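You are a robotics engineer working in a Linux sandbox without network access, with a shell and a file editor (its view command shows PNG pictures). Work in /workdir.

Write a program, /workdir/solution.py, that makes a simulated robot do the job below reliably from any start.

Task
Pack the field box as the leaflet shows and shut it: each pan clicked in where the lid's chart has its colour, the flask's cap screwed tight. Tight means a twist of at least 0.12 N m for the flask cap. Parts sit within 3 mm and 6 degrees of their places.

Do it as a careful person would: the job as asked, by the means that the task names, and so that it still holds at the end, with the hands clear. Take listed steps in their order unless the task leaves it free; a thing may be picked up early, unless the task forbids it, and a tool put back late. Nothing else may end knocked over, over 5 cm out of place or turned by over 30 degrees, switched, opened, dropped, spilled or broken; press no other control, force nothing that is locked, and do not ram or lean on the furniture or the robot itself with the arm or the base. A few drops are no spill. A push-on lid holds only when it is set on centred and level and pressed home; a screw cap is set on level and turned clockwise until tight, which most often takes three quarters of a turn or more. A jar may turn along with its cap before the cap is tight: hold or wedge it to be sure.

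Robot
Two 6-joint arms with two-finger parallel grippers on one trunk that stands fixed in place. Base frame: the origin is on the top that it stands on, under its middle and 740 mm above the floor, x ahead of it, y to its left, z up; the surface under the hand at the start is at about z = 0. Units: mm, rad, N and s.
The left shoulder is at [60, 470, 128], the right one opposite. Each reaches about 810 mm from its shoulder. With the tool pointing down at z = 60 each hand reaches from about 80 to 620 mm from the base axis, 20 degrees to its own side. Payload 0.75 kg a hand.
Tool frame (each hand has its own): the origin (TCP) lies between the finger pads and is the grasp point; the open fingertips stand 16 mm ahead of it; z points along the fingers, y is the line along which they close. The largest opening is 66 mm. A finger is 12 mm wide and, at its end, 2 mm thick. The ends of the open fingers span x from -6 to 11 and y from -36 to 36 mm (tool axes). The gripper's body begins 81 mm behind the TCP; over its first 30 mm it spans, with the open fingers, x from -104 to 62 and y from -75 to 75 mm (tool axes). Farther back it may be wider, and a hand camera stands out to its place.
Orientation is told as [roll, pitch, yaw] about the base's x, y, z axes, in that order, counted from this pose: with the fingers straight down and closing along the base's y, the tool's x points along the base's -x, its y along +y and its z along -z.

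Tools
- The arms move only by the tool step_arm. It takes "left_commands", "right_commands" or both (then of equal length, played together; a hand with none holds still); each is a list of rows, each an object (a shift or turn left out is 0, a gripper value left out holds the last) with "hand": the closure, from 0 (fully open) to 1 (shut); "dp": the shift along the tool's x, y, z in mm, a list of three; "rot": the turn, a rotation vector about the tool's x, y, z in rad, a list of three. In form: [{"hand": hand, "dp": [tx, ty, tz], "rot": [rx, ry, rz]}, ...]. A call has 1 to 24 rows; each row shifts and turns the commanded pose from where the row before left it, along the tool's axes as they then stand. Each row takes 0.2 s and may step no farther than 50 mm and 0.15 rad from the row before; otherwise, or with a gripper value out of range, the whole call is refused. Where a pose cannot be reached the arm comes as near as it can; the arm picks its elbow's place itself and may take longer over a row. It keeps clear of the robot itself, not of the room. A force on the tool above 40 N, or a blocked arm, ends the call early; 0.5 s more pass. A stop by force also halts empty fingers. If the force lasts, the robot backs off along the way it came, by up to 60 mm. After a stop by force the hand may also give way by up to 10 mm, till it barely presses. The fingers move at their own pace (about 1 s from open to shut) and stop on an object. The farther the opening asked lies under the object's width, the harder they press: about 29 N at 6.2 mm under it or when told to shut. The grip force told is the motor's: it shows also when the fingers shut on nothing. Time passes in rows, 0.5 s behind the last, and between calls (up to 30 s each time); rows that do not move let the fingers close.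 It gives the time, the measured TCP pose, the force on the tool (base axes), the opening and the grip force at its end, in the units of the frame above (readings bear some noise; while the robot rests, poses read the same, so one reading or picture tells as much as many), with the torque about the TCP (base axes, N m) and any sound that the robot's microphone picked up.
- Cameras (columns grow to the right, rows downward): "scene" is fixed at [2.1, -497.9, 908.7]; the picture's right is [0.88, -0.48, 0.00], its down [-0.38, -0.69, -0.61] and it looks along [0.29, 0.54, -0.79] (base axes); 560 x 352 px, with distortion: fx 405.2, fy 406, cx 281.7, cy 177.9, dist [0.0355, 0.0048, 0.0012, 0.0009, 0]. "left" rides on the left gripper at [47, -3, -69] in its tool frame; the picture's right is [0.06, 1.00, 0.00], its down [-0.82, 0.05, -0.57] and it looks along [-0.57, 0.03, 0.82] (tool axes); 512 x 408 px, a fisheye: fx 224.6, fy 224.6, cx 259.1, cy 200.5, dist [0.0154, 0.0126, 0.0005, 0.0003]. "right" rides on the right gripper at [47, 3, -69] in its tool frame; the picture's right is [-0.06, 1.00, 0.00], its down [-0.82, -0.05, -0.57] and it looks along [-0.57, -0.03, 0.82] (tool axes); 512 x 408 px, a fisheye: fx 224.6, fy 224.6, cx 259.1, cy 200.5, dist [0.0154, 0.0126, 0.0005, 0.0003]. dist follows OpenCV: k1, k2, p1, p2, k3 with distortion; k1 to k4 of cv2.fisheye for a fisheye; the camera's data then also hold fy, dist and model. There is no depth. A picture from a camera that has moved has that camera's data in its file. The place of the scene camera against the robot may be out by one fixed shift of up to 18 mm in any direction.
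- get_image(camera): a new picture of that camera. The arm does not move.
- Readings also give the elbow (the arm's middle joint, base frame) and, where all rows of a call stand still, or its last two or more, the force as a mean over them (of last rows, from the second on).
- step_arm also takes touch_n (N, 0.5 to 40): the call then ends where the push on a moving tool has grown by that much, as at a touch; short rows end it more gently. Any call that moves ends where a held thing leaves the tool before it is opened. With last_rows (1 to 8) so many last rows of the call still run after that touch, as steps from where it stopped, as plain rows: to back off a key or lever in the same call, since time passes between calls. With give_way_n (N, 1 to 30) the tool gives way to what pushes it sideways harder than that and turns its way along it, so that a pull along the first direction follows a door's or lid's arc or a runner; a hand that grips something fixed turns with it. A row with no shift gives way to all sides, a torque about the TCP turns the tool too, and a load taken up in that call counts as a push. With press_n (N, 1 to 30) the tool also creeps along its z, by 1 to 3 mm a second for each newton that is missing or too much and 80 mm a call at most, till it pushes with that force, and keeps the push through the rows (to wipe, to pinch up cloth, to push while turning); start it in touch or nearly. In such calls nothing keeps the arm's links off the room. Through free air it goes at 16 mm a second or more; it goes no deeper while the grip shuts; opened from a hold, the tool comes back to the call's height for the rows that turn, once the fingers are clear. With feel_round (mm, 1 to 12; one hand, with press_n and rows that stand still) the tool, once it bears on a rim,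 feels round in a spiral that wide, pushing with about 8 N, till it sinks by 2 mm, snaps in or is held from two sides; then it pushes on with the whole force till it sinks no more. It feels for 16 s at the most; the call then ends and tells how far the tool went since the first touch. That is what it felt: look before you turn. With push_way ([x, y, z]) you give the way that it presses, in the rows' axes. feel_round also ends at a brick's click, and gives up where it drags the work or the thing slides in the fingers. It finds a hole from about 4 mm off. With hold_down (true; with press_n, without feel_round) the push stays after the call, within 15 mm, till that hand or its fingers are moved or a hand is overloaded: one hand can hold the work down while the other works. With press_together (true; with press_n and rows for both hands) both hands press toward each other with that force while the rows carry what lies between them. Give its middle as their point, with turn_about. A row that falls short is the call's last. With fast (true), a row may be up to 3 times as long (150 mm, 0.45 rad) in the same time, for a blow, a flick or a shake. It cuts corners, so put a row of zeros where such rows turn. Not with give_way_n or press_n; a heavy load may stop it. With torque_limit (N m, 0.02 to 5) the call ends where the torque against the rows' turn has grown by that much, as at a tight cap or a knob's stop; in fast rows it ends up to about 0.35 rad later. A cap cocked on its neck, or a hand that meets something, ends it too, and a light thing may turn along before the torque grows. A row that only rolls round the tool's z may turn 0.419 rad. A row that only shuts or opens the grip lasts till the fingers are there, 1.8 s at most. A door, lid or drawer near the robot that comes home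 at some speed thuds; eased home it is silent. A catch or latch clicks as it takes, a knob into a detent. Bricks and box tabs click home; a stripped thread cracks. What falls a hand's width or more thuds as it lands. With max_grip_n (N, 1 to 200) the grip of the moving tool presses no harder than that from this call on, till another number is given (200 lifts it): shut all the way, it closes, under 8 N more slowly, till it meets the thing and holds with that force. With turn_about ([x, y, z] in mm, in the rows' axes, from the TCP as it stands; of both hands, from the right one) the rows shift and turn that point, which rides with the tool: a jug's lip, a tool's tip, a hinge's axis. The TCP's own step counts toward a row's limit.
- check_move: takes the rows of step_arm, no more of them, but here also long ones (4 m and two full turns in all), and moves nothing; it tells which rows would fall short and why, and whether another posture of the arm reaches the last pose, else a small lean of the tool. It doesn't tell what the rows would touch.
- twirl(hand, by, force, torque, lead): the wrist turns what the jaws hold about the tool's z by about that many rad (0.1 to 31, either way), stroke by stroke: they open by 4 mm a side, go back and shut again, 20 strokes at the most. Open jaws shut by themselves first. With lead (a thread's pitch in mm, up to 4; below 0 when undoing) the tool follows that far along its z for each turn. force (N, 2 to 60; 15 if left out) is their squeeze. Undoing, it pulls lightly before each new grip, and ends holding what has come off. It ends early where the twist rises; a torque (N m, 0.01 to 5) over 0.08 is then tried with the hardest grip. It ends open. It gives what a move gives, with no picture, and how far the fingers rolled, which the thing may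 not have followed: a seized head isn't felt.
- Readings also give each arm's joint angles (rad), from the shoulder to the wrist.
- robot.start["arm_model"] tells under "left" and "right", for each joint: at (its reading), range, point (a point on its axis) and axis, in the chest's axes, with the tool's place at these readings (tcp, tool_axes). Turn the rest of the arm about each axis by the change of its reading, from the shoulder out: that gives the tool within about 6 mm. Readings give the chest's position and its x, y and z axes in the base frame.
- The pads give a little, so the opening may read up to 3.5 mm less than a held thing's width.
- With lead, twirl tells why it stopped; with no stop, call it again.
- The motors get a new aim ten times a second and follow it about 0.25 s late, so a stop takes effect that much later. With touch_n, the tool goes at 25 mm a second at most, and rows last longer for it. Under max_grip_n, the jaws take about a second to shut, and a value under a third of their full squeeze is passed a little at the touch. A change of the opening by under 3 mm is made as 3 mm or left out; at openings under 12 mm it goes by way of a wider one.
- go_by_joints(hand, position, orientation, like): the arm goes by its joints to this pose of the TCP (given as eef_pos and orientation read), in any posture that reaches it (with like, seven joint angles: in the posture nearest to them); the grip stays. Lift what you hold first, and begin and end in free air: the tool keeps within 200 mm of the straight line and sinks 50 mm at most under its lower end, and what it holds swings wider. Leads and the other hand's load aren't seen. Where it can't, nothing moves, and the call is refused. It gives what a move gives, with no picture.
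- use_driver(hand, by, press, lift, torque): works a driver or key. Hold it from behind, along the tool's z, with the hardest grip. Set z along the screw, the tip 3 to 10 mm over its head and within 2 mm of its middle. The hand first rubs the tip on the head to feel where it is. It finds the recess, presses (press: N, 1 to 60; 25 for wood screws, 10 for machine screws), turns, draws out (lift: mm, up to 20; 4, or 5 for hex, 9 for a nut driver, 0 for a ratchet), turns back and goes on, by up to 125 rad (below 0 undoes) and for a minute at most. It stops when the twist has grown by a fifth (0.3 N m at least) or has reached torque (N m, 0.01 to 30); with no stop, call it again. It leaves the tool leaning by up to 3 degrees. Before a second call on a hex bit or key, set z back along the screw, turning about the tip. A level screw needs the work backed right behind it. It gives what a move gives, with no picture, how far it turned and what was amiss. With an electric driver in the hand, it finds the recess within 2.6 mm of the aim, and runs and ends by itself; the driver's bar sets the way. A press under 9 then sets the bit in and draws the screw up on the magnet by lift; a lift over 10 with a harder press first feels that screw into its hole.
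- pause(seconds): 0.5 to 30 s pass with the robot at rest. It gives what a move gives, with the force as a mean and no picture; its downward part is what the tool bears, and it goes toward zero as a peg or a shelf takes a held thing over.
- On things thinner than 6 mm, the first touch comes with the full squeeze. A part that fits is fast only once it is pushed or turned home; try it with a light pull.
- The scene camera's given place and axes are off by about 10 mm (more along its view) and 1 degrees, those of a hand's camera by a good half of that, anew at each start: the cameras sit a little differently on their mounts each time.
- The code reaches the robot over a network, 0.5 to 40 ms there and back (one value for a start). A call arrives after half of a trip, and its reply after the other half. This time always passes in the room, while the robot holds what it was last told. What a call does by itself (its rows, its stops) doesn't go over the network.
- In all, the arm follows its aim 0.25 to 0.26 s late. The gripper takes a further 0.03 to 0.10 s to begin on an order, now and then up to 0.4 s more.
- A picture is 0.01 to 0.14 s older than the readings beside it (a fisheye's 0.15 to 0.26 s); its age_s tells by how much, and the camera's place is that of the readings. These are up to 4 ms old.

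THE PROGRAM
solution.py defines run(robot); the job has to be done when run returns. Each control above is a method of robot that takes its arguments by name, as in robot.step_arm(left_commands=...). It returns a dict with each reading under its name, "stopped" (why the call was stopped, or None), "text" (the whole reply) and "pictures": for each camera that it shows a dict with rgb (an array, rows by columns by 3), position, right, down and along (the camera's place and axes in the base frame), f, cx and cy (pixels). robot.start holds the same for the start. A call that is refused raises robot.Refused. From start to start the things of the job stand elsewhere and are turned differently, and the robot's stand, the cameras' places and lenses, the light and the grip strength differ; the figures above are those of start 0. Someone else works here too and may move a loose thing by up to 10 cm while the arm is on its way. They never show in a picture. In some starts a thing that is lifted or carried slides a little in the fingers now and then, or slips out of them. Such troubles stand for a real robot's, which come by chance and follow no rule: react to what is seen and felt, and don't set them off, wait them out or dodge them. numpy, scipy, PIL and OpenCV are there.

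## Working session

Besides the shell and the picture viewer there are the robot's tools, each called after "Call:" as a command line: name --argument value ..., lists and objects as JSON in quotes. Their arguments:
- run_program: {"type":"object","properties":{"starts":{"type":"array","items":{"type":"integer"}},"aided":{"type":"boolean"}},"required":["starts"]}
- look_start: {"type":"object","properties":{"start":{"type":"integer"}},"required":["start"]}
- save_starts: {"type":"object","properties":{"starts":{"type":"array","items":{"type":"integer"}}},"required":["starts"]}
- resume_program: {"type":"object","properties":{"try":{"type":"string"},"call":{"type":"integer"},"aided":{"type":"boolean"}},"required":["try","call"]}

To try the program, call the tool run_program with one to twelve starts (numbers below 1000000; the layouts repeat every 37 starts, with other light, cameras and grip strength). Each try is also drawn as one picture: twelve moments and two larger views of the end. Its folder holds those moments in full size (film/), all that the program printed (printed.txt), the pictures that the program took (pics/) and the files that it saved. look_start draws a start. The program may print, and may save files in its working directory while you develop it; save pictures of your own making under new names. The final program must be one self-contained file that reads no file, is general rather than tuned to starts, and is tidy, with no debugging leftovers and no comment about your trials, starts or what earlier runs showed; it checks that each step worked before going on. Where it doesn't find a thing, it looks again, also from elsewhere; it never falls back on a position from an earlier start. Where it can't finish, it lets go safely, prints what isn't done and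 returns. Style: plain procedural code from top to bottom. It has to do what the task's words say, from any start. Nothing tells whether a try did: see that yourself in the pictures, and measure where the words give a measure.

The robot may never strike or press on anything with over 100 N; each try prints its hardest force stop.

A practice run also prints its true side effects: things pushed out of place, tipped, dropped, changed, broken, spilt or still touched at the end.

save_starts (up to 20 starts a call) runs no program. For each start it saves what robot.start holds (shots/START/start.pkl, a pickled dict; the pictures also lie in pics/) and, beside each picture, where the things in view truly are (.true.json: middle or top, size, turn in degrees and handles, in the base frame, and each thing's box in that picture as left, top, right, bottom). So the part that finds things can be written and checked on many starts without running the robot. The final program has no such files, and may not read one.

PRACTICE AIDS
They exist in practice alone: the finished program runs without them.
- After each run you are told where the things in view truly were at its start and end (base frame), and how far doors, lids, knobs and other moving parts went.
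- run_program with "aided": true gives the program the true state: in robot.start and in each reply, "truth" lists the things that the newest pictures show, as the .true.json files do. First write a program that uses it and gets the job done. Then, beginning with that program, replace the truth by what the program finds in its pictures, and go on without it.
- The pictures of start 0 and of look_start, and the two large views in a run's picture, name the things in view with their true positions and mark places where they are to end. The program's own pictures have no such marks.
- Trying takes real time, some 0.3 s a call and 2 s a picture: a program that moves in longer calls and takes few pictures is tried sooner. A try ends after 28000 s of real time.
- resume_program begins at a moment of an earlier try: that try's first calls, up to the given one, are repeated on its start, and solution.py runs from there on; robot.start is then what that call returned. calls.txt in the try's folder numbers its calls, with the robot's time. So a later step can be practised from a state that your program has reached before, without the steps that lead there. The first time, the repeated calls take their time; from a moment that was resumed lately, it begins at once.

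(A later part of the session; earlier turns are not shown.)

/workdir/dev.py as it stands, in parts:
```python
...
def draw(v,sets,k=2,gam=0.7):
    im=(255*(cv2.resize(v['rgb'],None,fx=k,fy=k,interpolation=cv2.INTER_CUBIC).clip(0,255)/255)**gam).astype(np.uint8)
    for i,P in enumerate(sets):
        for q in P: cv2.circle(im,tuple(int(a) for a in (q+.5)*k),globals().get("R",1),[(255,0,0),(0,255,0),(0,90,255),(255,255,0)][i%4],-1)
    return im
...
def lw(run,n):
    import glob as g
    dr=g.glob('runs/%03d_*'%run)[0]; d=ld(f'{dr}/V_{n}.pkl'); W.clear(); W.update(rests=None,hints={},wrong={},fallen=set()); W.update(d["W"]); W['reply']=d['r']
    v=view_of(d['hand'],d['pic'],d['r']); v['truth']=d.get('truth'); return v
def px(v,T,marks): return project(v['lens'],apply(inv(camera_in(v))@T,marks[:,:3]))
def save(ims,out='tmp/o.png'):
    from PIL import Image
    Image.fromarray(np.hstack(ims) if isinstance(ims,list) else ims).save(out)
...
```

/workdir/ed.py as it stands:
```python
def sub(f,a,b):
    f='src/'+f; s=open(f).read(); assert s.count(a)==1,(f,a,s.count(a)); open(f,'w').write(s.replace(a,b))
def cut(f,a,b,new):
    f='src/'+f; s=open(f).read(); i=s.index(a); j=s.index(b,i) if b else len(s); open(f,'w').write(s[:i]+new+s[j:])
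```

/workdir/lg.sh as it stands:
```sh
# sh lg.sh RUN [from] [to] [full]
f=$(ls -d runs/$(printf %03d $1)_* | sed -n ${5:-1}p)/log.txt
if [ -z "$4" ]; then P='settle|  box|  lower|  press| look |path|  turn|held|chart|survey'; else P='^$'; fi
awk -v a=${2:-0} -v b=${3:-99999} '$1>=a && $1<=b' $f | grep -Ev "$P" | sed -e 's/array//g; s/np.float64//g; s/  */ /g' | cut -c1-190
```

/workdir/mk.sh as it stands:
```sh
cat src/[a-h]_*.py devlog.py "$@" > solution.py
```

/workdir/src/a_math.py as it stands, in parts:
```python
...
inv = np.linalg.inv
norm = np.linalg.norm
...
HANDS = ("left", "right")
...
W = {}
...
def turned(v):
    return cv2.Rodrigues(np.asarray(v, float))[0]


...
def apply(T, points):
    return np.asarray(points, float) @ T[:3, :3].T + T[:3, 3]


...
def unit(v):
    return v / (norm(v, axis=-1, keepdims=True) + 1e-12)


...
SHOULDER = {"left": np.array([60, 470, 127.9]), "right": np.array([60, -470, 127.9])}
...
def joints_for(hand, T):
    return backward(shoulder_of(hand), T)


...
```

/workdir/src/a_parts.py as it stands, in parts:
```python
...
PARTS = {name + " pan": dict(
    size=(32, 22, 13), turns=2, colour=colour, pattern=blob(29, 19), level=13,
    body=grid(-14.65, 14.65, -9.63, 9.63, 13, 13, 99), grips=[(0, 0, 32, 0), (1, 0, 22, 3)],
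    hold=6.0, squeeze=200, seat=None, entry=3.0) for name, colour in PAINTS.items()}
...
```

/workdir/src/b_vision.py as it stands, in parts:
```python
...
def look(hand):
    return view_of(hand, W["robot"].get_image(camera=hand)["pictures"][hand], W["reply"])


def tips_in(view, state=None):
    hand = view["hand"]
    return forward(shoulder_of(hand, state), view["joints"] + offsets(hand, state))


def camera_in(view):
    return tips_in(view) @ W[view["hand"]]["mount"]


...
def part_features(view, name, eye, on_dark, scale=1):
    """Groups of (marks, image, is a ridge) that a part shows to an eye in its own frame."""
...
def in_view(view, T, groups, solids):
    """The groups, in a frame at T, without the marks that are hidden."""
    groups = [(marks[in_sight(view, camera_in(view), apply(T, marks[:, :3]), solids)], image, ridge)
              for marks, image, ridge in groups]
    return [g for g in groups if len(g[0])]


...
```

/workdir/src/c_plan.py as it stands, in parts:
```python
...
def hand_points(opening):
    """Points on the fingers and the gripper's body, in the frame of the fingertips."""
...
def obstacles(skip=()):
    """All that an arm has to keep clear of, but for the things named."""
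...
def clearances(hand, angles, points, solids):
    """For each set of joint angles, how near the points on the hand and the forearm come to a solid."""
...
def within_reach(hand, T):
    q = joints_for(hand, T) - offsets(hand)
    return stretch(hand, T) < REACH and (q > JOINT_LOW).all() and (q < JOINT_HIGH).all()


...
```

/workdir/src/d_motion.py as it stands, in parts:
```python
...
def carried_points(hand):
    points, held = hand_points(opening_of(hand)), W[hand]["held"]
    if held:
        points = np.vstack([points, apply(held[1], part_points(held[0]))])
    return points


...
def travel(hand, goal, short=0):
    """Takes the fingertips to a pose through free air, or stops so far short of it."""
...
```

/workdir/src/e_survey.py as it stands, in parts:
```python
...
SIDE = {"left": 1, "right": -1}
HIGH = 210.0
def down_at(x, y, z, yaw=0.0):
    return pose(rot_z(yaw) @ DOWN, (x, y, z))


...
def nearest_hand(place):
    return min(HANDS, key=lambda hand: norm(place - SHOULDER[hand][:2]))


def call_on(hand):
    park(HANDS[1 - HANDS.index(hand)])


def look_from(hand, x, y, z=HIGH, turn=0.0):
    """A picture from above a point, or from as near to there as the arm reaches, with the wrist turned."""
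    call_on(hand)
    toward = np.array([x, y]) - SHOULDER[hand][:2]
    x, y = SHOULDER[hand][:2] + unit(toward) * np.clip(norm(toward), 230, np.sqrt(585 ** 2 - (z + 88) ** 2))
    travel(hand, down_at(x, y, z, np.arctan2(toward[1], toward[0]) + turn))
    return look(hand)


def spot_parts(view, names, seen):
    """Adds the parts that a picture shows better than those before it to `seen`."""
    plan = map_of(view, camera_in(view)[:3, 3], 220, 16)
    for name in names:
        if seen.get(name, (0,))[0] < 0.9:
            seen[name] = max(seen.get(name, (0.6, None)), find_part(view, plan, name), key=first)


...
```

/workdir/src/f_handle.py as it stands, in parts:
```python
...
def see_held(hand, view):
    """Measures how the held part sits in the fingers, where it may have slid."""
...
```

```bash
cd /workdir && cat > tmp/e.py <<'E'
from ed import *
sub('e_survey.py','''    travel(hand, down_at(x, y, z, np.arctan2(toward[1], toward[0]) + turn))
    return look(hand)''','''    poses = [down_at(x, y, z, np.arctan2(toward[1], toward[0]) + turn + more) for more in (0, 0.5, -0.5, 1, -1, 1.5, -1.5)]
    poses = [T for T in poses if within_reach(hand, T)] or poses
    rooms = clearances(hand, [joints_for(hand, T) for T in poses], carried_points(hand), obstacles())
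    travel(hand, poses[np.minimum(rooms, 10).argmax()])
    return look(hand)''')
E
python3 tmp/e.py && sh mk.sh && python3 -c "import solution"; cat > tmp/v.py <<'E'
exec(open('dev.py').read())
note=lambda *a:None
v=lw(34,124)
for h in HANDS:
  for x,y,turn in [(200,SIDE[h]*310,SIDE[h]*.85),(360,SIDE[h]*310,SIDE[h]*.5),(250,30,0),(180,90,0),(320,100,0),(200,-40,0),(123,39,0)]+[(x,y,t) for y in (330, -330, 150, -130, 20, 480, -480) for x in (190, 370) for t in (.9,-.9) if nearest_hand(np.array([x,y]))==h]:
    z=HIGH
    toward = np.array([x, y]) - SHOULDER[h][:2]
    x, y = SHOULDER[h][:2] + unit(toward) * np.clip(norm(toward), 230, np.sqrt(585 ** 2 - (z + 88) ** 2))
    poses = [down_at(x, y, z, np.arctan2(toward[1], toward[0]) + turn + more) for more in (0, 0.5, -0.5, 1, -1, 1.5, -1.5)]
    print(h,'%.0f %.0f'%(x,y),turn,[int(within_reach(h,T)) for T in poses],clearances(h, [joints_for(h, T) for T in poses], hand_points(66), obstacles()).round(0))
E
python3 tmp/v.py
```

```text
left 211 297 0.85 [1, 1, 1, 1, 1, 1, 1] [5. 5. 5. 5. 5. 5. 5.]
left 360 310 0.5 [1, 1, 1, 1, 1, 1, 1] [40. 40. 40. 40. 40. 40. 40.]
left 250 30 0 [1, 1, 1, 1, 1, 1, 1] [40. 40. 40. 40. 40. 40. 40.]
left 180 90 0 [1, 1, 1, 1, 1, 1, 1] [40. 40. 40. 40. 30. 40.  8.]
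left 320 100 0 [1, 1, 1, 1, 1, 1, 1] [40. 40. 40. 40. 40. 40. 40.]
left 193 -15 0 [1, 1, 1, 1, 1, 1, 1] [40. 40. 40. 40. 40. 40. 17.]
left 123 39 0 [1, 1, 1, 1, 1, 1, 1] [-13. -10. -13.  -0. -38.  -0. -49.]
left 217 301 0.9 [1, 1, 1, 1, 1, 1, 1] [6. 6. 6. 6. 6. 6. 6.]
left 217 301 -0.9 [1, 1, 1, 1, 1, 1, 1] [6. 6. 6. 6. 6. 6. 6.]
left 370 330 0.9 [1, 1, 1, 1, 1, 1, 1] [40. 40. 40. 40. 40. 40. 40.]
left 370 330 -0.9 [1, 1, 1, 1, 1, 1, 1] [40. 40. 40. 40. 40. 40. 40.]
left 190 150 0.9 [1, 1, 1, 1, 1, 1, 1] [40. 40. 40. 40. 40. 40. 40.]
left 190 150 -0.9 [1, 1, 1, 1, 1, 1, 1] [40. 40. 40. 40. 40. 40. 40.]
left 370 150 0.9 [1, 1, 1, 1, 1, 1, 1] [40. 40. 40. 40. 40. 40. 40.]
left 370 150 -0.9 [1, 1, 1, 1, 1, 1, 1] [40. 40. 40. 40. 40. 40. 40.]
left 190 20 0.9 [1, 1, 1, 1, 1, 1, 1] [40. 40. 40. 40. 40. 40. 40.]
left 190 20 -0.9 [1, 1, 1, 1, 1, 1, 1] [40. 40. 16. 40. 13. 40. 20.]
left 346 55 0.9 [1, 1, 1, 1, 1, 1, 1] [40. 40. 40. 40. 40. 40. 40.]
left 346 55 -0.9 [1, 1, 1, 1, 1, 1, 1] [40. 40. 40. 40. 40. 40. 40.]
left 289 488 0.9 [1, 1, 1, 1, 1, 1, 1] [-69. -79. -38. -76. -38. -50. -37.]
left 289 488 -0.9 [1, 1, 1, 1, 1, 1, 1] [-28. -40. -26. -40. -26. -51. -28.]
left 370 480 0.9 [1, 1, 1, 1, 1, 1, 1] [-60. -72. -31. -70. -31. -45. -29.]
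left 370 480 -0.9 [1, 1, 1, 1, 1, 1, 1] [-18. -32. -18. -32. -18. -39. -22.]
right 211 -297 -0.85 [1, 1, 1, 1, 1, 1, 1] [40. 40. 40. 40. 40. 40. 40.]
right 360 -310 -0.5 [1, 1, 1, 1, 1, 1, 1] [40. 40. 40. 40. 40. 40. 40.]
right 239 1 0 [1, 1, 1, 1, 1, 1, 1] [40. 40. 40. 40. 40. 40. 40.]
right 165 22 0 [1, 1, 1, 1, 1, 1, 1] [ 27.  27.  35.  27.  40. -12.  40.]
right 269 -12 0 [1, 1, 1, 1, 1, 1, 1] [40. 40. 40. 40. 40. 40. 40.]
right 200 -40 0 [1, 1, 1, 1, 1, 1, 1] [40. 40. 40. 40. 40. 25. 40.]
right 122 30 0 [1, 1, 1, 1, 1, 1, 1] [-16. -16.  -7.  -2.  -1. -33.  -1.]
right 217 -301 0.9 [1, 1, 1, 1, 1, 1, 1] [40. 40. 40. 40. 40. 40. 40.]
right 217 -301 -0.9 [1, 1, 1, 1, 1, 1, 1] [40. 40. 40. 40. 40. 40. 40.]
right 370 -330 0.9 [1, 1, 1, 1, 1, 1, 1] [40. 40. 40. 40. 40. 40. 40.]
right 370 -330 -0.9 [1, 1, 1, 1, 1, 1, 1] [40. 40. 40. 40. 40. 40. 40.]
right 190 -130 0.9 [1, 1, 1, 1, 1, 1, 1] [40. 32. 40. 40. 40. 40. 40.]
right 190 -130 -0.9 [1, 1, 1, 1, 1, 1, 1] [40. 40. 40. 40. 40. 40. 40.]
right 370 -130 0.9 [1, 1, 1, 1, 1, 1, 1] [40. 40. 40. 40. 40. 40. 40.]
right 370 -130 -0.9 [1, 1, 1, 1, 1, 1, 1] [40. 40. 40. 40. 40. 40. 40.]
right 289 -488 0.9 [1, 1, 1, 1, 1, 1, 1] [40. 40. 40. 40. 40. 40. 40.]
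right 289 -488 -0.9 [1, 1, 1, 1, 1, 1, 1] [40. 40. 40. 40. 40. 40. 40.]
right 370 -480 0.9 [1, 1, 1, 1, 1, 1, 1] [40. 40. 40. 40. 40. 40. 40.]
right 370 -480 -0.9 [1, 1, 1, 1, 1, 1, 1] [40. 40. 40. 40. 40. 40. 40.]
```

```bash
cd /workdir && cat > tmp/e.py <<'E'
from ed import *
cut('e_survey.py','''    """A picture from above a point''','def spot_parts','''    """A picture from above a point, or from as near to there as the arm can get, with the wrist turned."""
    call_on(hand)
    points, solids = carried_points(hand), obstacles()
    for share, more in itertools.product((0, 0.15, 0.3, 0.5), (0, 0.5, -0.5, 1, -1)):
        toward = np.array([x + share * (260 - x), y + share * (SIDE[hand] * 100 - y)]) - SHOULDER[hand][:2]
        place = SHOULDER[hand][:2] + unit(toward) * np.clip(norm(toward), 230, np.sqrt(585 ** 2 - (z + 88) ** 2))
        T = down_at(*place, z, np.arctan2(toward[1], toward[0]) + turn + more)
        if within_reach(hand, T) and clearances(hand, [joints_for(hand, T)], points, solids)[0] > 0:
            break
    travel(hand, T)
    return look(hand)


''')
E
python3 tmp/e.py && sh mk.sh && python3 -c "import solution"
```

```text
(no output)
```

Call:
run_program --starts '[29]' --aided true

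```text
start 29: the program ran to its end; ended at 2057 s after 1231 calls; force stops 0; side effects: none; picture: runs/035_start29/film.png
truly, at the start (base frame, mm): field box middle [304.0, 100.0, 16.0], turned 166.0 degrees; white gouache tube middle [428.0, 269.0, 12.0], turned -86.0 degrees; water flask middle [388.0, -137.0, 18.0], turned -100.0 degrees; pocket sponge middle [363.0, -285.0, 15.0], turned -95.0 degrees; pink eraser middle [427.0, 325.0, 12.0], turned 1.0 degrees; pocket brush middle [208.0, -182.0, 18.0], turned -100.0 degrees; mixing insert middle [282.0, -195.0, 10.0], turned -100.0 degrees; lemon pan middle [260.0, 266.0, 11.0], turned -97.0 degrees; tangerine pan middle [343.0, 323.0, 11.0], turned -85.0 degrees; vermilion pan middle [233.0, 357.0, 11.0], turned -123.0 degrees; opera pan middle [426.0, 381.0, 11.0], turned -95.0 degrees; mauve pan middle [341.0, 435.0, 11.0], turned -83.0 degrees; azure pan middle [344.0, 267.0, 11.0], turned -88.0 degrees; lagoon pan middle [257.0, 434.0, 11.0], turned -93.0 degrees; leaf green pan middle [342.0, 379.0, 11.0], turned -81.0 degrees; earth brown pan middle [425.0, 437.0, 11.0], turned -86.0 degrees
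truly, at the end (base frame, mm): field box middle [308.0, 105.0, 16.0], turned 165.0 degrees; white gouache tube middle [245.0, 96.0, 13.0], turned 165.0 degrees; water flask middle [196.0, 91.0, 19.0], turned -105.0 degrees; pocket sponge middle [97.0, -116.0, 11.0], turned -45.0 degrees; pink eraser middle [239.0, 180.0, 13.0], turned -15.0 degrees; pocket brush middle [366.0, 143.0, 15.0], turned 165.0 degrees; mixing insert middle [349.0, 77.0, 24.0], turned 165.0 degrees; lemon pan middle [394.0, 40.0, 12.0], turned 165.0 degrees; tangerine pan middle [368.0, 47.0, 12.0], turned 165.0 degrees; vermilion pan middle [342.0, 54.0, 12.0], turned 165.0 degrees; opera pan middle [316.0, 61.0, 12.0], turned 165.0 degrees; mauve pan middle [290.0, 68.0, 12.0], turned 165.0 degrees; azure pan middle [407.0, 88.0, 12.0], turned -15.0 degrees; lagoon pan middle [381.0, 95.0, 12.0], turned 165.0 degrees; leaf green pan middle [355.0, 102.0, 12.0], turned 165.0 degrees; earth brown pan middle [329.0, 109.0, 12.0], turned 164.0 degrees
flask: the flask cannot be put in as it is held
sponge: the box was lost from sight
sponge: no free way for the right arm
sponge: no free way for the right arm
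sponge: no free way for the right arm
sponge: no free way for the right arm
sponge: no free way for the right arm
sponge: no free way for the right arm
sponge: no free way for the right arm
sponge: no free way for the right arm
sponge: no free way for the right arm
tube: the tube is not where it was
tube: the fingers did not close on the tube as they should
tube: the tube is not where it was
tube: the tube is not where it was
tube: the tube is not where it was
brush: the left arm did not get where it should: left hand out of reach, approached as far as the arm can: row 1 (row 1: joint 5 at its end (1 is at the shoulder); short by 16.0 mm and 0.105 rad)
insert: the box was not where it was expected
insert: the insert does not go into its place
Not done: packing the sponge, packing the tube, shutting the lid
```

View /workdir/runs/035_start29/film.png

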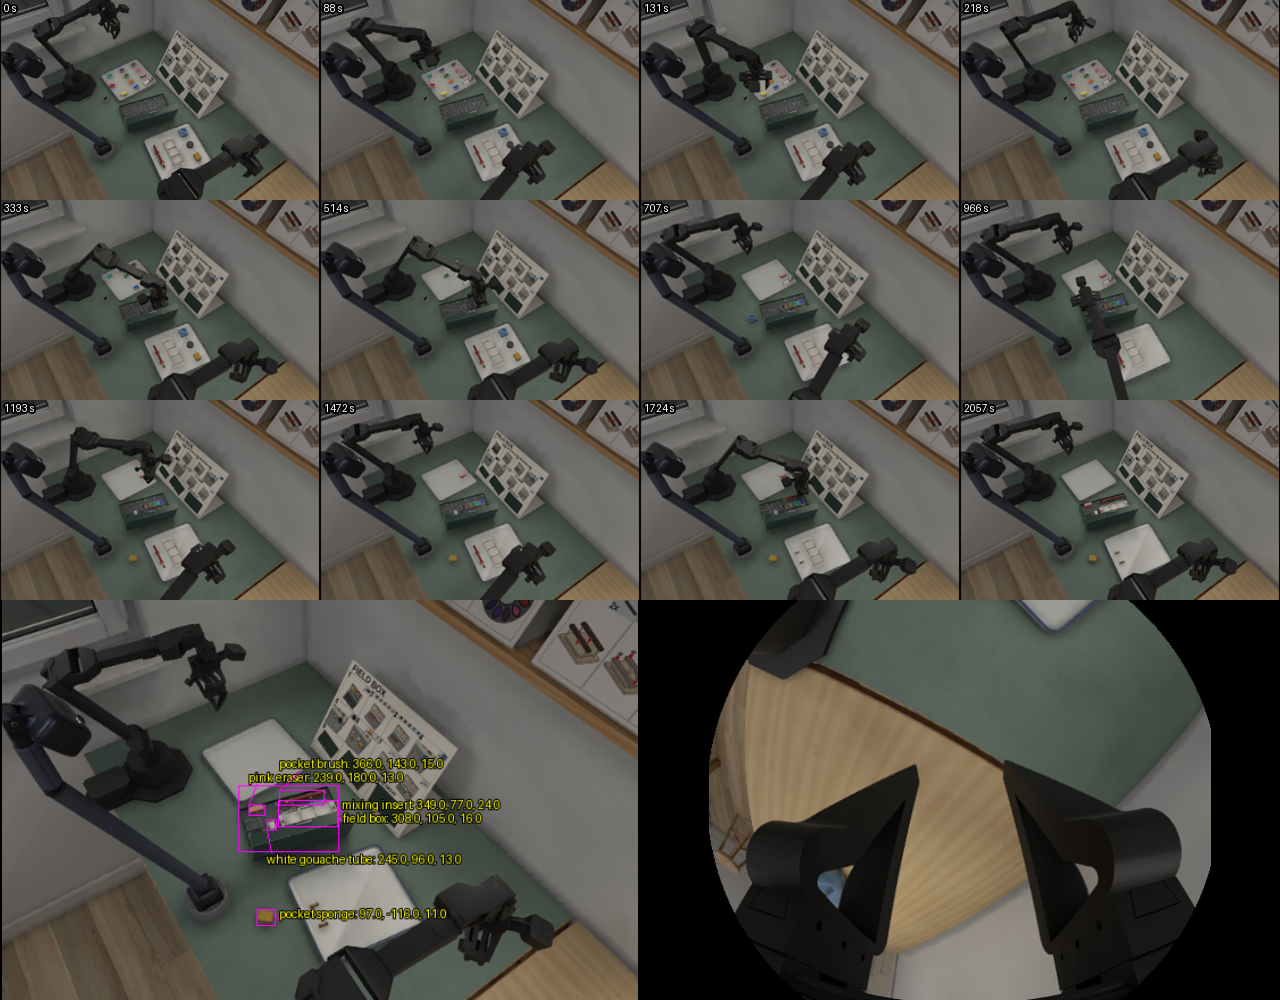

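```bash
cd /workdir && sh lg.sh 35 | grep -v "seen.*pan\|closed 3[01]\|plan.*pan\|after.*pan\|=====.*pan\| cap [01]\.\|closed 35" | cut -c1-170
```

```text
 222.3 search black pan 0.62 [155.26 292.93 -0.15 0. 0. 29.82] None
 244.8 hover [-0.15 0.12 7.02 0.59 -0.55 0.2 ] [-0.08 -3.11 7.04] ([390.0, 38.0, 19.0], 167.0, 1, [12.0, 26.0], ([-98.44, 39.35, 19. ]))
 257.8 hover [ 0.22 -1.13 0.86 0.11 -0.23 0.08] [-0.06 -2.97 7.11] ([391.0, 38.0, 13.0], 166.0, 0, [6.0, 20.0], ([-99.41, 39.11, 13. ]))
 267.3 step ['heard: snap'] None
 296.0 hover [ 0.13 0.39 4.39 -0.36 0.1 -0.08] [-0.01 4.41 6.36] ([365.0, 44.0, 17.0], 166.0, 1, [10.0, 23.0], ([-72.74, 39.58, 17. ]))
 301.6 step ['heard: snap'] None
 328.1 hover [ 0.14 -0.04 5.72 -0.19 -0.83 0.12] [ 0.07 3.62 10.91] ([339.0, 50.0, 17.0], 166.0, 1, [10.0, 24.0], ([-46.06, 40.05, 17. ]))
 334.6 step ['heard: snap'] None
 363.3 hover [-0.03 0.37 6.59 0.51 -0.6 0.31] [ 0.14 -3.84 5.03] ([313.0, 57.0, 17.0], 167.0, 1, [10.0, 24.0], ([-19.14, 39.55, 17. ]))
 370.9 step ['heard: snap'] None
 396.9 hover [ 0.79 0.03 6.89 -0.06 -0.44 0.25] [-0.05 -3.29 4.43] ([287.0, 62.0, 19.0], 166.0, 0, [12.0, 26.0], ([ 7.3 , 40.98, 19. ]))
 410.0 hover [ 0.23 0.13 0.5 -0.27 -0.14 0.12] [-0.05 -3.24 4.47] ([287.0, 63.0, 13.0], 166.0, 0, [6.0, 20.0], ([ 7.54, 40.01, 13. ]))
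 421.9 step ['heard: snap'] None
 446.0 hover [ 0.19 0.97 6.11 0.59 0.76 -0.27] [ 0.02 -2.69 5.32] ([404.0, 92.0, 18.0], -15.0, 1, [11.0, 25.0], ([-99.45, -10.37, 18. ]))
 465.9 hover [-0.02 0.4 1.3 -0.06 -0.22 0.09] [ 0.01 -2.66 5.25] ([405.0, 90.0, 13.0], -15.0, 0, [6.0, 20.0], ([-99.77, -10.17, 13. ]))
 477.3 step ['heard: snap'] None
 504.0 hover [ 0.53 -0.3 5.63 0.05 0.37 0.03] [-0.03 -4.31 5. ] ([379.0, 98.0, 18.0], 165.0, 1, [11.0, 25.0], ([-72.58, -11.17, 18. ]))
 513.1 step ['heard: snap'] None
 539.7 hover [-0.03 0.5 7.16 -0.26 0.08 -0.18] [-0. 4.5 4.14] ([353.0, 103.0, 19.0], 165.0, 1, [13.0, 26.0], ([-45.92, -10.23, 19. ]))
 544.9 step ['heard: snap'] None
 571.2 hover [-0.54 1.13 7.34 -0.09 -0.71 -0.03] [-0.05 -3. 5. ] ([329.0, 110.0, 19.0], 165.0, 1, [13.0, 26.0], ([-20.92, -10.78, 19. ]))
 577.6 step ['heard: snap'] None
 601.2 hover [ 0. 0.44 5.56 0.88 -0.73 -0.01] [-0.02 -3.36 4.44] None
 617.9 step ['heard: snap'] None
 618.9 step ['heard: pop'] None
 618.9 hover [-0.32 -1.12 0.28 -0.94 0.15 0. ] [-0.02 -3.49 4.18] None
 630.6 step ['heard: snap'] None
 634.7 ===== flask
 634.7 plan flask 12.74 13.20 ('right', 14) [ 0. 3.29 10.07 -2.03 2.03 0.36] [120. 150. 0.]
 670.9 seen flask 0.82 (([-1.78, -0.29, -2.99]), (0.0)) ([388.0, -137.0, 18.0], -100.0, 0, [4.0, 31.0], ([-142.1, 213.5, 18. ]))
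 675.7 closed 40.90 29.70
 699.0 plan flask 3.80 3.80 ('left', 2) [3.5 0. 7.5 0. 3.14 0. ] None
 712.7 seen flask 0.98 (([ 0.82, -1.95, 0.18]), (0.0)) ([121.0, 148.0, 14.0], 180.0, 0, [0.0, 27.0], ([189.57, 7.31, 14. ]))
 718.3 closed 40.90 30.00
 730.1 plan flask 4.11 4.11 ('left', 22) [ 3.5 0. 10.5 0. 3.14 0. ] None
 734.7 seen flask 0.99 (([-0.75, 1.38, 0.84]), (0.0)) ([91.0, 120.0, 14.0], 179.0, 0, [0.0, 27.0], ([211.3 , 42.12, 14. ]))
 739.5 closed 40.90 30.10
 749.1 hover [-0.31 -0.16 11. -0.41 -0.05 -0.06] [ 4.16 -0.1 10.42] ([195.0, 92.0, 30.0], -105.0, 1, [16.0, 44.0], ([103.59, 42.25, 30. ]))
 752.6 hover [ 0.63 0.61 0.48 0.19 -0.4 -0.07] [ 4.21 -0.04 10.39] ([194.0, 92.0, 20.0], -105.0, 1, [6.0, 34.0], ([104.56, 42.51, 20. ]))
 757.1 after flask 0.83 [ 0.37 0.45 -1.02 0.28 -0.16 -0.67] ([194.0, 92.0, 19.0], -105.0, 0, [5.0, 32.0], ([104.56, 42.51, 19. ]))
 757.1 ===== cap
 797.4 hover [-0.48 0.57 9.61 -1.14 0.08 0.33] [3.07 0.07 3.56] None
 806.7 hover [-0.41 -0.61 1.49 -0.34 -0.49 0.16] [ 3.25 -0.02 3.38] None
 811.0 strokes ((5.119542210739776), 'left', (0.0)) [380. 370. 360. 350. 340. 330. 320. 310. 300. 290. 280. 270.]
 944.8 ===== sponge
 944.8 plan sponge 3.08 3.08 ('right', 15) [-0. -3.29 11.57 2.03 2.03 -0.36] None
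 953.0 seen sponge 0.99 (([-1.95, -0.22, -3.75]), (0.0)) ([363.0, -285.0, 15.0], -95.0, 0, [4.0, 26.0], ([-156.26, 362.92, 15. ]))
 957.5 closed 29.30 4.90
 968.2 hover [ 0.41 1.91 9.73 -0.35 0.12 -1.43] [-0.5 -3.21 7.54] ([209.0, 141.0, 27.0], -16.0, 1, [15.0, 38.0], ([102.75, -8.7 , 27. ]))
 972.6 hover [-1.53 6.09 2.93 5.16 0.45 -0.55] [ 0.01 -9.33 4.78] ([210.0, 143.0, 17.0], -14.0, 0, [6.0, 28.0], ([102.31, -10.89, 17. ]))
 973.8 hover [-1.98 6.52 6.24 5.37 0.71 -0.17] [ 0.04 -9.84 4.59] ([210.0, 143.0, 20.0], -14.0, 0, [9.0, 31.0], ([102.31, -10.89, 20. ]))
 978.9 hover [-0.98 -1.03 6.43 -0.03 0.05 -0.05] [ 0.02 -9.9 4.39] ([211.0, 150.0, 21.0], -15.0, 5, [8.0, 33.0], ([103.15, -17.91, 21. ]))
 980.0 hover [-1.52 -4.56 8.48 3.6 0.55 -0.79] [-0.02 -6.77 5.93] ([212.0, 150.0, 24.0], -15.0, 5, [12.0, 36.0], ([102.19, -18.17, 24. ]))
 993.7 hover [ 1.64 1.66 3.88 -0.33 0.2 0.47] [ 0.06 -8.56 5.05] ([208.0, 147.0, 18.0], -14.0, 9, [5.0, 32.0], ([105.27, -14.24, 18. ]))
 996.6 hover [ 2.38 0.09 13.49 2.05 0.15 1.68] [ 0.05 -7.92 5.68] ([208.0, 149.0, 28.0], -14.0, 10, [15.0, 42.0], ([105.79, -16.17, 28. ]))
1009.2 hover [-0.01 1.34 3.84 0.6 0.45 -0.29] [-0.11 -9.36 4.85] ([210.0, 148.0, 18.0], -15.0, 10, [5.0, 32.0], ([103.6 , -15.72, 18. ]))
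1012.2 hover [-0.48 1.59 11.34 0.63 0.69 -1.12] [ 0.18 -11.16 4.51] ([210.0, 149.0, 26.0], -15.0, 10, [12.0, 39.0], ([103.86, -16.69, 26. ]))
1017.9 hover [ 0.7 -2.71 5.23 -0.11 -0. 0.09] [ 0.13 -10.8 3.94] ([210.0, 152.0, 19.0], -14.0, 12, [6.0, 33.0], ([104.63, -19.59, 19. ]))
1020.8 hover [ 1.14 -5.81 12.22 1.98 0.57 0.14] [ 0.24 -10.04 4.64] ([211.0, 154.0, 27.0], -14.0, 12, [14.0, 41.0], ([104.19, -21.78, 27. ]))
1026.8 TROUBLE sponge the box was lost from sight
1031.2 TROUBLE sponge no free way for the right arm
1037.6 TROUBLE sponge no free way for the right arm
1043.3 TROUBLE sponge no free way for the right arm
1049.9 TROUBLE sponge no free way for the right arm
1056.4 TROUBLE sponge no free way for the right arm
1062.4 TROUBLE sponge no free way for the right arm
1068.9 TROUBLE sponge no free way for the right arm
1075.5 TROUBLE sponge no free way for the right arm
1082.2 TROUBLE sponge no free way for the right arm
1088.0 ===== tube
1088.0 plan tube 1.35 1.35 ('left', 1) [-6.5 0. 5.5 3.14 -0. 0. ] None
1105.9 seen tube 0.83 (([ 3.21, -0.64, -1.21]), (0.0)) ([428.0, 269.0, 12.0], -86.0, 5, [3.0, 21.0], ([ -75.66, -189.02, 12. ]))
1112.5 closed 16.90 10.90
1127.7 hover [-0.46 -1.52 10.23 -0.04 0.14 -0.54] [-5.94 0.5 5.3 ] ([244.0, 96.0, 24.0], 165.0, 4, [15.0, 33.0], ([57.3 , 25.71, 24. ]))
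1132.2 hover [-1.48 -1.59 1.37 -0.18 0.75 0.85] [-5.98 0.94 5.22] ([245.0, 97.0, 15.0], 166.0, 5, [5.0, 24.0], ([56.59, 24.48, 15. ]))
1136.2 after tube 0.86 [-1.55 -1.83 -0.67 0.31 0.41 0.41] ([244.0, 97.0, 13.0], 165.0, 6, [4.0, 22.0], ([57.56, 24.74, 13. ]))
1136.2 plan tube 1.12 1.12 ('left', 7) [ 8.5 0. 5.5 3.14 -0. 0. ] None
1138.8 seen tube 0.56 (([17.06, 48.67, 0.64]), (0.0)) ([244.0, 97.0, 13.0], 165.0, 6, [4.0, 22.0], ([57.56, 24.74, 13. ]))
1138.8 seen tube 0.60 (([161.35, -18.79, -0.8 ]), (5.8304368360576415)) ([244.0, 97.0, 13.0], 165.0, 6, [4.0, 22.0], ([57.56, 24.74, 13. ]))
1138.8 TROUBLE tube the tube is not where it was
1336.4 search tube 0.73 [293.03 89.65 4.98 0. 0. 83.9 ] ([244.0, 97.0, 13.0], 165.0, 6, [4.0, 22.0], ([57.56, 24.74, 13. ]))
1336.4 plan tube 15.48 inf ('left', 34) [ 0.45 0.16 8.59 -0.03 2.94 -0.39] [ 90. 120. 0.]
1351.1 seen tube 0.90 (([-46.29, 8.22, -0.93]), (6.957624480729412)) ([244.0, 97.0, 13.0], 165.0, 6, [4.0, 22.0], ([57.56, 24.74, 13. ]))
1351.1 plan tube 3.86 3.86 ('left', 13) [-6.29 0. 5.67 3.09 -0. 0.55] None
1357.7 seen tube 0.83 (([-1.7 , 0.32, 0.47]), (0.0)) ([244.0, 97.0, 13.0], 165.0, 6, [4.0, 22.0], ([57.56, 24.74, 13. ]))
1361.3 closed 27.90 11.80
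1363.0 TROUBLE tube the fingers did not close on the tube as they should
1549.0 search tube 0.75 [418.85 80.78 4.92 -0. -0. -99.96] ([245.0, 96.0, 13.0], 165.0, 6, [4.0, 22.0], ([57.56, 24.74, 13. ]))
1549.0 plan tube 8.07 8.07 ('left', 53) [ 8.55 0. 9.8 -3.13 0. 0.27] None
1561.8 seen tube 0.55 (([ -0.27, -71.81, 17.15]), (15.291510729803516)) ([245.0, 96.0, 13.0], 165.0, 6, [4.0, 22.0], ([57.56, 24.74, 13. ]))
1561.8 seen tube 0.75 (([-122.41, -0.51, 0.09]), (0.0)) ([245.0, 96.0, 13.0], 165.0, 6, [4.0, 22.0], ([57.56, 24.74, 13. ]))
1561.8 plan tube 18.43 inf ('left', 85) [ 8.71 0. 11.07 -3.09 0. 0.55] [ 90. 120. 0.]
1578.9 seen tube 0.72 (([-49.48, 18.47, 0.04]), (0.0)) ([245.0, 96.0, 13.0], 165.0, 6, [4.0, 22.0], ([57.56, 24.74, 13. ]))
1578.9 plan tube 2.61 2.61 ('left', 9) [ 8.55 0. 5.59 3.13 -0. 0.27] None
1587.6 seen tube 0.48 (([17.9 , 46.94, 1.43]), (0.0)) ([245.0, 96.0, 13.0], 165.0, 6, [4.0, 22.0], ([57.56, 24.74, 13. ]))
1587.6 seen tube 0.60 (([156.62, -56.84, -0.58]), (0.0)) ([245.0, 96.0, 13.0], 165.0, 6, [4.0, 22.0], ([57.56, 24.74, 13. ]))
1587.6 TROUBLE tube the tube is not where it was
1609.4 search tube 0.76 [417.43 80.04 4.99 -0. -0. -98.84] ([245.0, 96.0, 13.0], 165.0, 6, [4.0, 22.0], ([57.56, 24.74, 13. ]))
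1609.4 plan tube 6.83 6.83 ('left', 39) [ 8.5 0. 8.5 3.14 -0. 0. ] None
1621.3 seen tube 0.50 (([-10.21, 53.96, -0.25]), (20.947058919825505)) ([245.0, 96.0, 13.0], 165.0, 6, [4.0, 22.0], ([57.56, 24.74, 13. ]))
1621.3 seen tube 0.59 (([-123.49, 2.25, -0.63]), (0.0)) ([245.0, 96.0, 13.0], 165.0, 6, [4.0, 22.0], ([57.56, 24.74, 13. ]))
1621.3 TROUBLE tube the tube is not where it was
1632.7 search tube 0.76 [317.27 124.48 4.88 0. 0. 163.49] ([245.0, 96.0, 13.0], 165.0, 6, [4.0, 22.0], ([57.56, 24.74, 13. ]))
1632.7 plan tube 12.13 12.13 ('left', 103) [-6.45 0.16 10.42 -2.87 0.03 -0.25] None
1641.4 seen tube 0.82 (([-22.36, -32.66, 22.54]), (4.963664814574707)) ([245.0, 96.0, 13.0], 165.0, 6, [4.0, 22.0], ([57.56, 24.74, 13. ]))
1641.4 plan tube 2.26 2.26 ('left', 11) [ 8.55 0. 6.8 -3.13 0. 0.27] None
1646.4 seen tube 0.56 (([ 6.93, 6.72, -22.45]), (0.0)) ([245.0, 96.0, 13.0], 165.0, 6, [4.0, 22.0], ([57.56, 24.74, 13. ]))
1646.4 seen tube 0.56 (([ 6.93, 6.72, -22.45]), (0.0)) ([245.0, 96.0, 13.0], 165.0, 6, [4.0, 22.0], ([57.56, 24.74, 13. ]))
1646.4 TROUBLE tube the tube is not where it was
1649.0 ===== brush
1649.0 plan brush 3.49 3.49 ('left', 28) [-46.71 0. 4.07 0. 2.79 0. ] None
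1655.0 seen brush 0.73 (([ 4.57, -0.24, -0.39]), (0.0)) ([208.0, -182.0, 18.0], -100.0, 5, [12.0, 23.0], ([ 21.35, 302.84, 18. ]))
1661.2 closed 9.50 30.20
1671.0 step [] left hand out of reach, approached as far as the arm can: row 1 (row 1: joint 5 at its end (1 is at the shoulder); short by 16.0 mm and 0.105 rad)
1671.0 TROUBLE brush the left arm did not get where it should: left hand out of reach, approached as far as the arm can: row 1 (row 1: joint 5 at its end (1 is at the sho
1691.2 plan brush 2.02 2.02 ('left', 16) [-46.55 0. 2.8 0. 2.97 0. ] None
1694.2 seen brush 0.84 (([-1.9 , 0.86, -0.14]), (0.0)) ([90.0, 60.0, 6.0], -90.0, 20, [-1.0, 13.0], ([197.96, 99.63, 6. ]))
1700.2 closed 9.50 30.50
1722.6 hover [ 0.21 -0.45 8.37 -0.5 -1.1 0.25] [-48.71 -0.06 3.18] ([366.0, 144.0, 25.0], 165.0, 36, [17.0, 34.0], ([-46.9 , -52.94, 25. ]))
1727.0 hover [ 0.41 0.48 1.21 0.24 -0.45 -0.05] [-49.07 -0.11 3.45] ([366.0, 143.0, 18.0], 165.0, 37, [11.0, 26.0], ([-47.15, -51.98, 18. ]))
1731.5 after brush 0.96 [ 0.77 -0.06 -1.72 -0.02 0.16 -0.07] ([366.0, 143.0, 15.0], 165.0, 39, [8.0, 23.0], ([-47.15, -51.98, 15. ]))
1731.5 ===== eraser
1731.5 plan eraser 0.05 0.05 ('left', 1) [-0. -3.5 7. 2.22 2.22 0. ] None
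1737.0 seen eraser 0.96 (([ 1.01, 2.44, -2.89]), (0.0)) ([427.0, 325.0, 12.0], 1.0, 0, [4.0, 20.0], ([ -58.97, -243.56, 12. ]))
1742.7 closed 38.30 14.90
1751.5 hover [-0.46 1.46 9.53 0.97 0.38 -0.2 ] [-0.35 -3.38 6.21] ([239.0, 181.0, 24.0], -15.0, 1, [15.0, 32.0], ([ 85.35, -55.81, 24. ]))
1761.4 hover [-0.78 0.01 -1.09 -0.58 0.24 0.19] [-0.2 -2.58 7.14] ([239.0, 180.0, 14.0], -15.0, 1, [5.0, 22.0], ([ 85.09, -54.84, 14. ]))
1770.1 after eraser 0.96 [-0.4 0.34 -0.42 -1. 0.62 -0.16] ([239.0, 180.0, 13.0], -15.0, 0, [5.0, 21.0], ([ 85.09, -54.84, 13. ]))
1770.1 ===== insert
1770.1 plan insert 8.97 8.97 ('left', 55) [18.97 0. 6.75 -3.03 0. 0.81] None
1786.4 seen insert 0.83 (([3.91, 1.76, 0.83]), (0.0)) ([282.0, -195.0, 10.0], -100.0, 0, [4.0, 15.0], ([-53.5 , 296.25, 10. ]))
1794.5 closed 51.50 30.20
1892.2 TROUBLE insert the box was not where it was expected
1907.2 plan insert 0.84 0.84 ('left', 0) [3.5 0. 3. 0. 3.14 0. ] None
1916.7 seen insert 0.95 (([-0.45, -1.13, 0.78]), (0.0)) ([92.0, 149.0, 6.0], -135.0, 0, [0.0, 11.0], ([219.06, 13.15, 6. ]))
1922.8 closed 51.10 29.70
1935.1 hover [ 0.18 -0.64 17.78 0.2 -0.14 -0.13] [ 3.6 -0.08 2.19] ([352.0, 77.0, 41.0], 165.0, 1, [35.0, 48.0], ([-50.71, 15.4 , 41. ]))
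1938.5 hover [ 0.22 -0.43 12.94 0.93 -0.34 -0.07] [ 3.51 -0.13 2.22] ([352.0, 77.0, 37.0], 165.0, 1, [31.0, 42.0], ([-50.71, 15.4 , 37. ]))
1939.7 hover [ 0.08 -0.67 16.77 1.06 -0.3 -0.02] [ 3.52 -0.12 2.22] ([352.0, 77.0, 41.0], 165.0, 1, [34.0, 47.0], ([-50.71, 15.4 , 41. ]))
1945.0 hover [ 1.08 -0.62 12.98 -0.18 -0.45 0.06] [ 3.55 -0.08 2.15] ([353.0, 77.0, 37.0], 165.0, 0, [31.0, 42.0], ([-51.68, 15.14, 37. ]))
1946.1 hover [ 1.3 -2.59 17.52 -0.27 -0.58 -0.04] [ 3.63 -0.02 2.06] ([353.0, 75.0, 41.0], 165.0, 1, [35.0, 47.0], ([-52.2 , 17.07, 41. ]))
1950.6 hover [ 2.35 -0.2 13.03 -0.79 -0.58 0.07] [ 3.47 -0.06 2.02] ([354.0, 77.0, 37.0], 165.0, 0, [31.0, 42.0], ([-52.65, 14.88, 37. ]))
1951.7 hover [ 3.42 -0.15 15.31 -1.05 -0.53 0.22] [ 3.47 -0.05 2.01] ([354.0, 76.0, 39.0], 165.0, 0, [33.0, 45.0], ([-52.9 , 15.85, 39. ]))
1959.0 hover [ 0.87 -1.17 13.02 -0.16 -0.61 -0.13] [ 3.5 -0.09 1.99] ([352.0, 76.0, 37.0], 165.0, 1, [31.0, 42.0], ([-50.97, 16.36, 37. ]))
1960.2 hover [ 0.63 -0.82 16.18 -0.28 -0.68 -0.05] [ 3.48 -0.11 2.02] ([353.0, 76.0, 41.0], 165.0, 1, [36.0, 47.0], ([-51.94, 16.11, 41. ]))
1966.4 hover [ 1.93 -1.88 13. 0.24 -0.58 0.15] [ 3.44 -0.12 1.99] ([353.0, 75.0, 37.0], 165.0, 1, [31.0, 42.0], ([-52.2 , 17.07, 37. ]))
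1967.8 hover [ 2.77 -2.84 16.62 0.21 -0.52 0.11] [ 3.43 -0.12 1.96] ([353.0, 75.0, 40.0], 165.0, 1, [34.0, 46.0], ([-52.2 , 17.07, 40. ]))
1973.1 hover [-0.12 -0.59 13.05 -0.22 -0.41 -0.24] [ 3.52 -0.11 1.94] ([352.0, 77.0, 37.0], 165.0, 0, [31.0, 42.0], ([-50.71, 15.4 , 37. ]))
1974.3 hover [ 0.47 -1.12 17.28 -0.26 -0.63 -0.16] [ 3.5 -0.11 1.95] ([352.0, 76.0, 41.0], 165.0, 0, [36.0, 47.0], ([-50.97, 16.36, 41. ]))
1979.5 hover [ 1.57 -0.94 12.99 0.23 -0.6 -0.05] [ 3.51 -0.12 1.93] ([353.0, 76.0, 37.0], 165.0, 0, [31.0, 42.0], ([-51.94, 16.11, 37. ]))
1980.7 TROUBLE insert the insert does not go into its place
1997.3 plan insert 1.34 1.34 ('left', 6) [25.5 0. 3. 0. 3.14 0. ] None
2001.0 seen insert 0.84 (([6.48, 6.53, 1.2 ]), (0.0)) ([92.0, 149.0, 6.0], -135.0, 0, [0.0, 11.0], ([219.06, 13.15, 6. ]))
2006.3 closed 50.90 29.80
2018.1 hover [-0. -0.01 16.84 0.17 0.1 -0.2 ] [33.01 -0.15 4.2 ] ([350.0, 78.0, 41.0], 165.0, 1, [34.0, 47.0], ([-48.52, 14.95, 41. ]))
2021.5 hover [-0.73 -0.98 11.56 -0.07 0.58 -0.47] [33.05 -0.11 4.13] ([349.0, 77.0, 36.0], 164.0, 0, [30.0, 41.0], ([-47.82, 16.18, 36. ]))
2022.9 hover [-0.15 -2.54 18.56 -0.09 0.92 -0.97] [33.09 -0.07 4.15] ([349.0, 76.0, 43.0], 164.0, 0, [37.0, 49.0], ([-48.07, 17.14, 43. ]))
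2029.2 hover [ 0.78 -0.59 12.65 1.01 0.29 0.21] [33.07 -0.09 3.93] ([351.0, 77.0, 37.0], 165.0, 0, [31.0, 42.0], ([-49.75, 15.66, 37. ]))
2030.4 hover [ 1.94 -2.62 18.72 0.81 0.09 0.29] [33.1 -0.07 3.93] ([352.0, 75.0, 44.0], 165.0, 1, [38.0, 50.0], ([-51.23, 17.33, 44. ]))
2035.7 hover [ 1.34 -0.7 12.68 -0.14 0.5 -0.31] [33.07 -0.05 4.01] ([351.0, 77.0, 37.0], 165.0, 2, [30.0, 43.0], ([-49.75, 15.66, 37. ]))
2036.9 hover [ 3.63 -1.53 19.6 -0.86 0.59 -0.62] [33.13 -0.01 3.92] ([353.0, 76.0, 43.0], 164.0, 2, [37.0, 50.0], ([-51.94, 16.11, 43. ]))
2046.5 hover [ 1.71 -1.29 1.23 -0.45 -0.24 -0.08] [33.07 -0.09 4.03] ([349.0, 77.0, 25.0], 165.0, 1, [18.0, 32.0], ([-46.85, 16.43, 25. ]))
2050.5 after insert 0.93 [-0.05 -0.88 0.55 0.1 -0.03 0.03] ([349.0, 77.0, 24.0], 165.0, 0, [18.0, 29.0], ([-46.85, 16.43, 24. ]))
2050.5 ===== lid
2053.7 after flask 0.78 [-0.85 -0.33 0.44 -0.9 -0. -0.15] ([196.0, 91.0, 19.0], -105.0, 0, [5.0, 32.0], ([104.56, 42.51, 19. ]))
2053.7 after brush 0.93 [-2. -0.06 -0.28 -0.12 -0.21 0.02] ([366.0, 143.0, 15.0], 165.0, 39, [8.0, 23.0], ([-46.19, -51.72, 15. ]))
2053.7 after eraser 0.97 [-0.52 0.86 1.19 -0.13 0.05 0.44] ([239.0, 180.0, 13.0], -15.0, 0, [5.0, 21.0], ([ 86.06, -54.59, 13. ]))
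2053.7 after insert 0.91 [ 0.69 -1.26 -0.34 -0.85 0.14 0.07] ([349.0, 77.0, 24.0], 165.0, 0, [18.0, 29.0], ([-46.85, 16.43, 24. ]))
```

```bash
cd /workdir && sh lg.sh 35 953 1100 full | grep -E "look|held|path| box|TROUBLE|lower" | cut -c1-140 | head -70
```

```text
 953.0 look 116 right [ 370.39 -285.46 64.04]
 959.4 path 10 2.75 [20. 20.]
 963.5 look 117 right [261.78 80.79 170.67]
 963.5 box 244 278 [-0.28 0.2 -0.38 -0.1 -0.16 -0.41] None
 963.5 path 0 11.45 [20. 20.]
 965.8 look 118 right [212.58 147.55 65.99]
 965.8 held 0.67 [-0.07 -1.86 1.09 1. 0.21 0.03]
 965.8 box 159 178 [-0.01 -0.31 0.67 0.2 0.74 0.16] None
 968.2 look 119 right [208.63 146.45 23.15]
 968.2 held 0.72 [ 0.59 1.31 1.33 -0.1 0.02 -1.15]
 968.2 box 83 97 [ 0.6 0.02 0.91 0.32 -0.48 -0.36] None
 970.5 lower [ 0.4 1.6 3.71 0.15 0.05 -0.1 ] [-0.02 -0.68 1.73]
 971.6 lower [ 0.62 -0.49 -2.05 -0.59 -0.01 0.03] [-1.35 -5.89 1.15]
 972.6 look 120 right [210.23 147.81 12.67]
 972.6 held 0.69 [-0.49 6.45 3.46 4.24 0.29 -0.26]
 972.6 box 60 71 [-0.12 -0.28 1.14 0.7 0.29 0.47] None
 973.8 look 121 right [210.96 148.32 15.92]
 973.8 held 0.87 [-0.1 0.52 0.21 0.11 0.09 0.36]
 973.8 box 65 73 [ 0.48 -0.2 1.2 0.95 0.21 -0.03] None
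 978.0 lower [ 0.82 0.98 4.51 -0.4 0.09 -0.06] [-2.31 -9.46 4.43]
 978.9 look 122 right [212.49 156.09 16.83]
 978.9 held 0.82 [ 0.06 0.05 0.18 -0.15 -0.04 -0.24]
 978.9 box 52 61 [ 0.92 0.04 0.95 -0.06 -0.81 -0.78] None
 980.0 look 123 right [212.93 156.51 19.85]
 980.0 held 0.89 [ 0.1 -2.79 -1.13 3.48 0.32 -0.67]
 980.0 box 60 67 [ 0.87 0.18 0.77 0.43 0.09 -0.47] None
 987.1 lower [-1.16 0.8 2.2 0.08 0.32 0.26] [0.25 1.54 4.1 ]
 988.2 lower [-1.19 1.02 2.1 0.12 0.05 0.01] [-2.29 -7.04 4.36]
 989.4 lower [-1.06 1.11 2.1 0.09 -0.05 0.08] [-1.6 -5.34 4.91]
 990.5 lower [-1.02 1.06 2. -0.07 -0.57 -0.16] [-1.99 -5.66 5.26]
 991.6 lower [-1.05 1.12 1.79 -0.16 -0.08 0.25] [-3.11 -8.97 6.02]
 992.8 lower [-1.03 1.23 1.69 -0.12 -0.15 0.39] [-2.03 -5.94 6.79]
 993.7 look 124 right [208.83 153.56 14.6 ]
 993.7 held 0.71 [-0.11 1.78 0.86 -0.14 0.19 0.06]
 993.7 box 31 42 [ 0.81 -0.38 0.4 0.15 -0.99 -0.64] None
 993.7 box 11 121 [-0.3 0.72 -0.63 -0.73 -0.31 0.32] ((241.9780897718382), (140.1359079393133), (2.889222021126554))
 996.6 look 125 right [209.45 155.32 24.42]
 996.6 held 0.96 [-0.16 -0.35 -0.2 3.03 0.02 1.23]
 996.6 box 49 58 [ 0.64 -0.05 0.36 0.04 -0.49 -0.48] None
1003.6 lower [-0.34 0.51 2.79 0.06 0.1 0.06] [-0.94 -2.16 1.86]
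1004.8 lower [-0.34 0.8 2.29 0.06 0.1 0.06] [-2.33 -7.56 5.3 ]
1005.9 lower [-0.03 0.85 2.28 -0.13 -0.3 0.14] [-2.43 -8.27 5.98]
1007.1 lower [-0.03 0.81 2.28 -0.27 -0.35 -0.14] [-2.42 -7.71 6.14]
1008.2 lower [-0.04 0.89 2.27 -0.33 -0.34 -0.14] [-1.79 -6.14 6.74]
1009.2 look 126 right [211.44 154.67 14.55]
1009.2 held 0.72 [ 0.21 1.44 0.84 0.07 -0.22 -0.17]
1009.2 box 31 41 [ 0.97 -0.22 0.74 0.96 -0.9 -0.96] None
1009.2 box 5 131 [-0. 0.36 -0. 0.71 0.01 0.06] ((213.39341849768084), (146.71999006820405), (2.922523736079328))
1012.2 look 127 right [212.4 156.35 21.41]
1012.2 held 0.83 [-0.16 1.82 0.37 0.17 0.23 -0.75]
1012.2 box 31 42 [ 0.4 0.13 0.74 0.94 -0.92 -0.66] None
1012.2 box 14 158 [-0.76 0.04 -2.12 0.6 0.88 -0.45] ((217.5960525222199), (144.52238932082398), (2.8183204746994637))
1016.9 lower [-0.74 1.67 3.32 0.48 0.59 -0.15] [-1.6 -7.02 4.49]
1017.9 look 128 right [212.67 159.67 14.96]
1017.9 held 0.72 [-0.06 -0.35 0.61 0.19 0.46 0.43]
1017.9 box 28 38 [ 0.36 -0.07 0.87 0.65 -0.35 -0.35] None
1017.9 box 5 133 [-0.15 0.21 -0.89 0.13 0.26 -0.33] ((215.5417354289965), (147.13517863216583), (2.889214244128975))
1020.8 look 129 right [213.23 161.29 22.87]
1020.8 held 0.96 [-0.1 -0.57 -0.26 2.44 0.28 -0.14]
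1020.8 box 28 37 [ 0.5 -0.14 1.66 0.93 -0.64 -1.11] None
1020.8 box 13 159 [-0.52 0.33 -2.34 -0.2 0.54 -0.82] ((217.03521719918172), (148.4473761815261), (2.855441684455482))
1024.8 lower [ 0.85 1.95 2.69 0.41 -0.64 0.11] [-0.62 -1.86 2.3 ]
1025.9 lower [ 0.79 1.94 2.69 0.36 -0.43 0.01] [-0.93 -3.33 4.44]
1026.8 look 130 right [213.46 158.03 15.43]
1026.8 held 0.67 [-0.18 1.32 0.27 -0.1 0.47 0.64]
1026.8 box 19 22 [ 0.79 -0.03 -0.05 0.45 -0.26 -0.37] None
1026.8 box 4 93 [ 0.28 0.63 0.34 0.23 -0.03 -0.01] ((207.37667508450465), (112.14978638548506), (2.8214940675579996))
1026.8 TROUBLE sponge the box was lost from sight
1031.2 path 48 -21.41 [20. 20.]
1031.2 TROUBLE sponge no free way for the right arm
```

```bash
cd /workdir && cat > tmp/v.py <<'E'
exec(open('dev.py').read())
note=lambda *a:None
ims=[]
for n in (116,118,119,120,121,125):
    v=lw(35,n); h=v['hand']
    sets=[]
    if W[h]['held']:
        H0=W[h]['held'][1]; see_held(h,v); H=W[h]['held'][1]
        for HH in (H0,H):
            T=tips_in(v)@HH
            middle = (inv(T) @ tips_in(v))[:3, :3]
            scale = np.where(abs(middle[:3, 1]) > 0.7, (v["opening"] - 1.5) / np.array(PARTS['sponge']["size"]), 1)
            g=part_features(v,'sponge',apply(inv(T),camera_in(v)[:3,3]),False,scale)
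            g=in_view(v,T,g,[])
            sets.append(px(v,T,g[0][0]))
    R=2
    im=draw(v,sets,k=3)
    ims.append(im[330:930,480:1080])
save(np.vstack([np.hstack(ims[:3]),np.hstack(ims[3:])]))
E
python3 tmp/v.py
```

```text
(no output)
```

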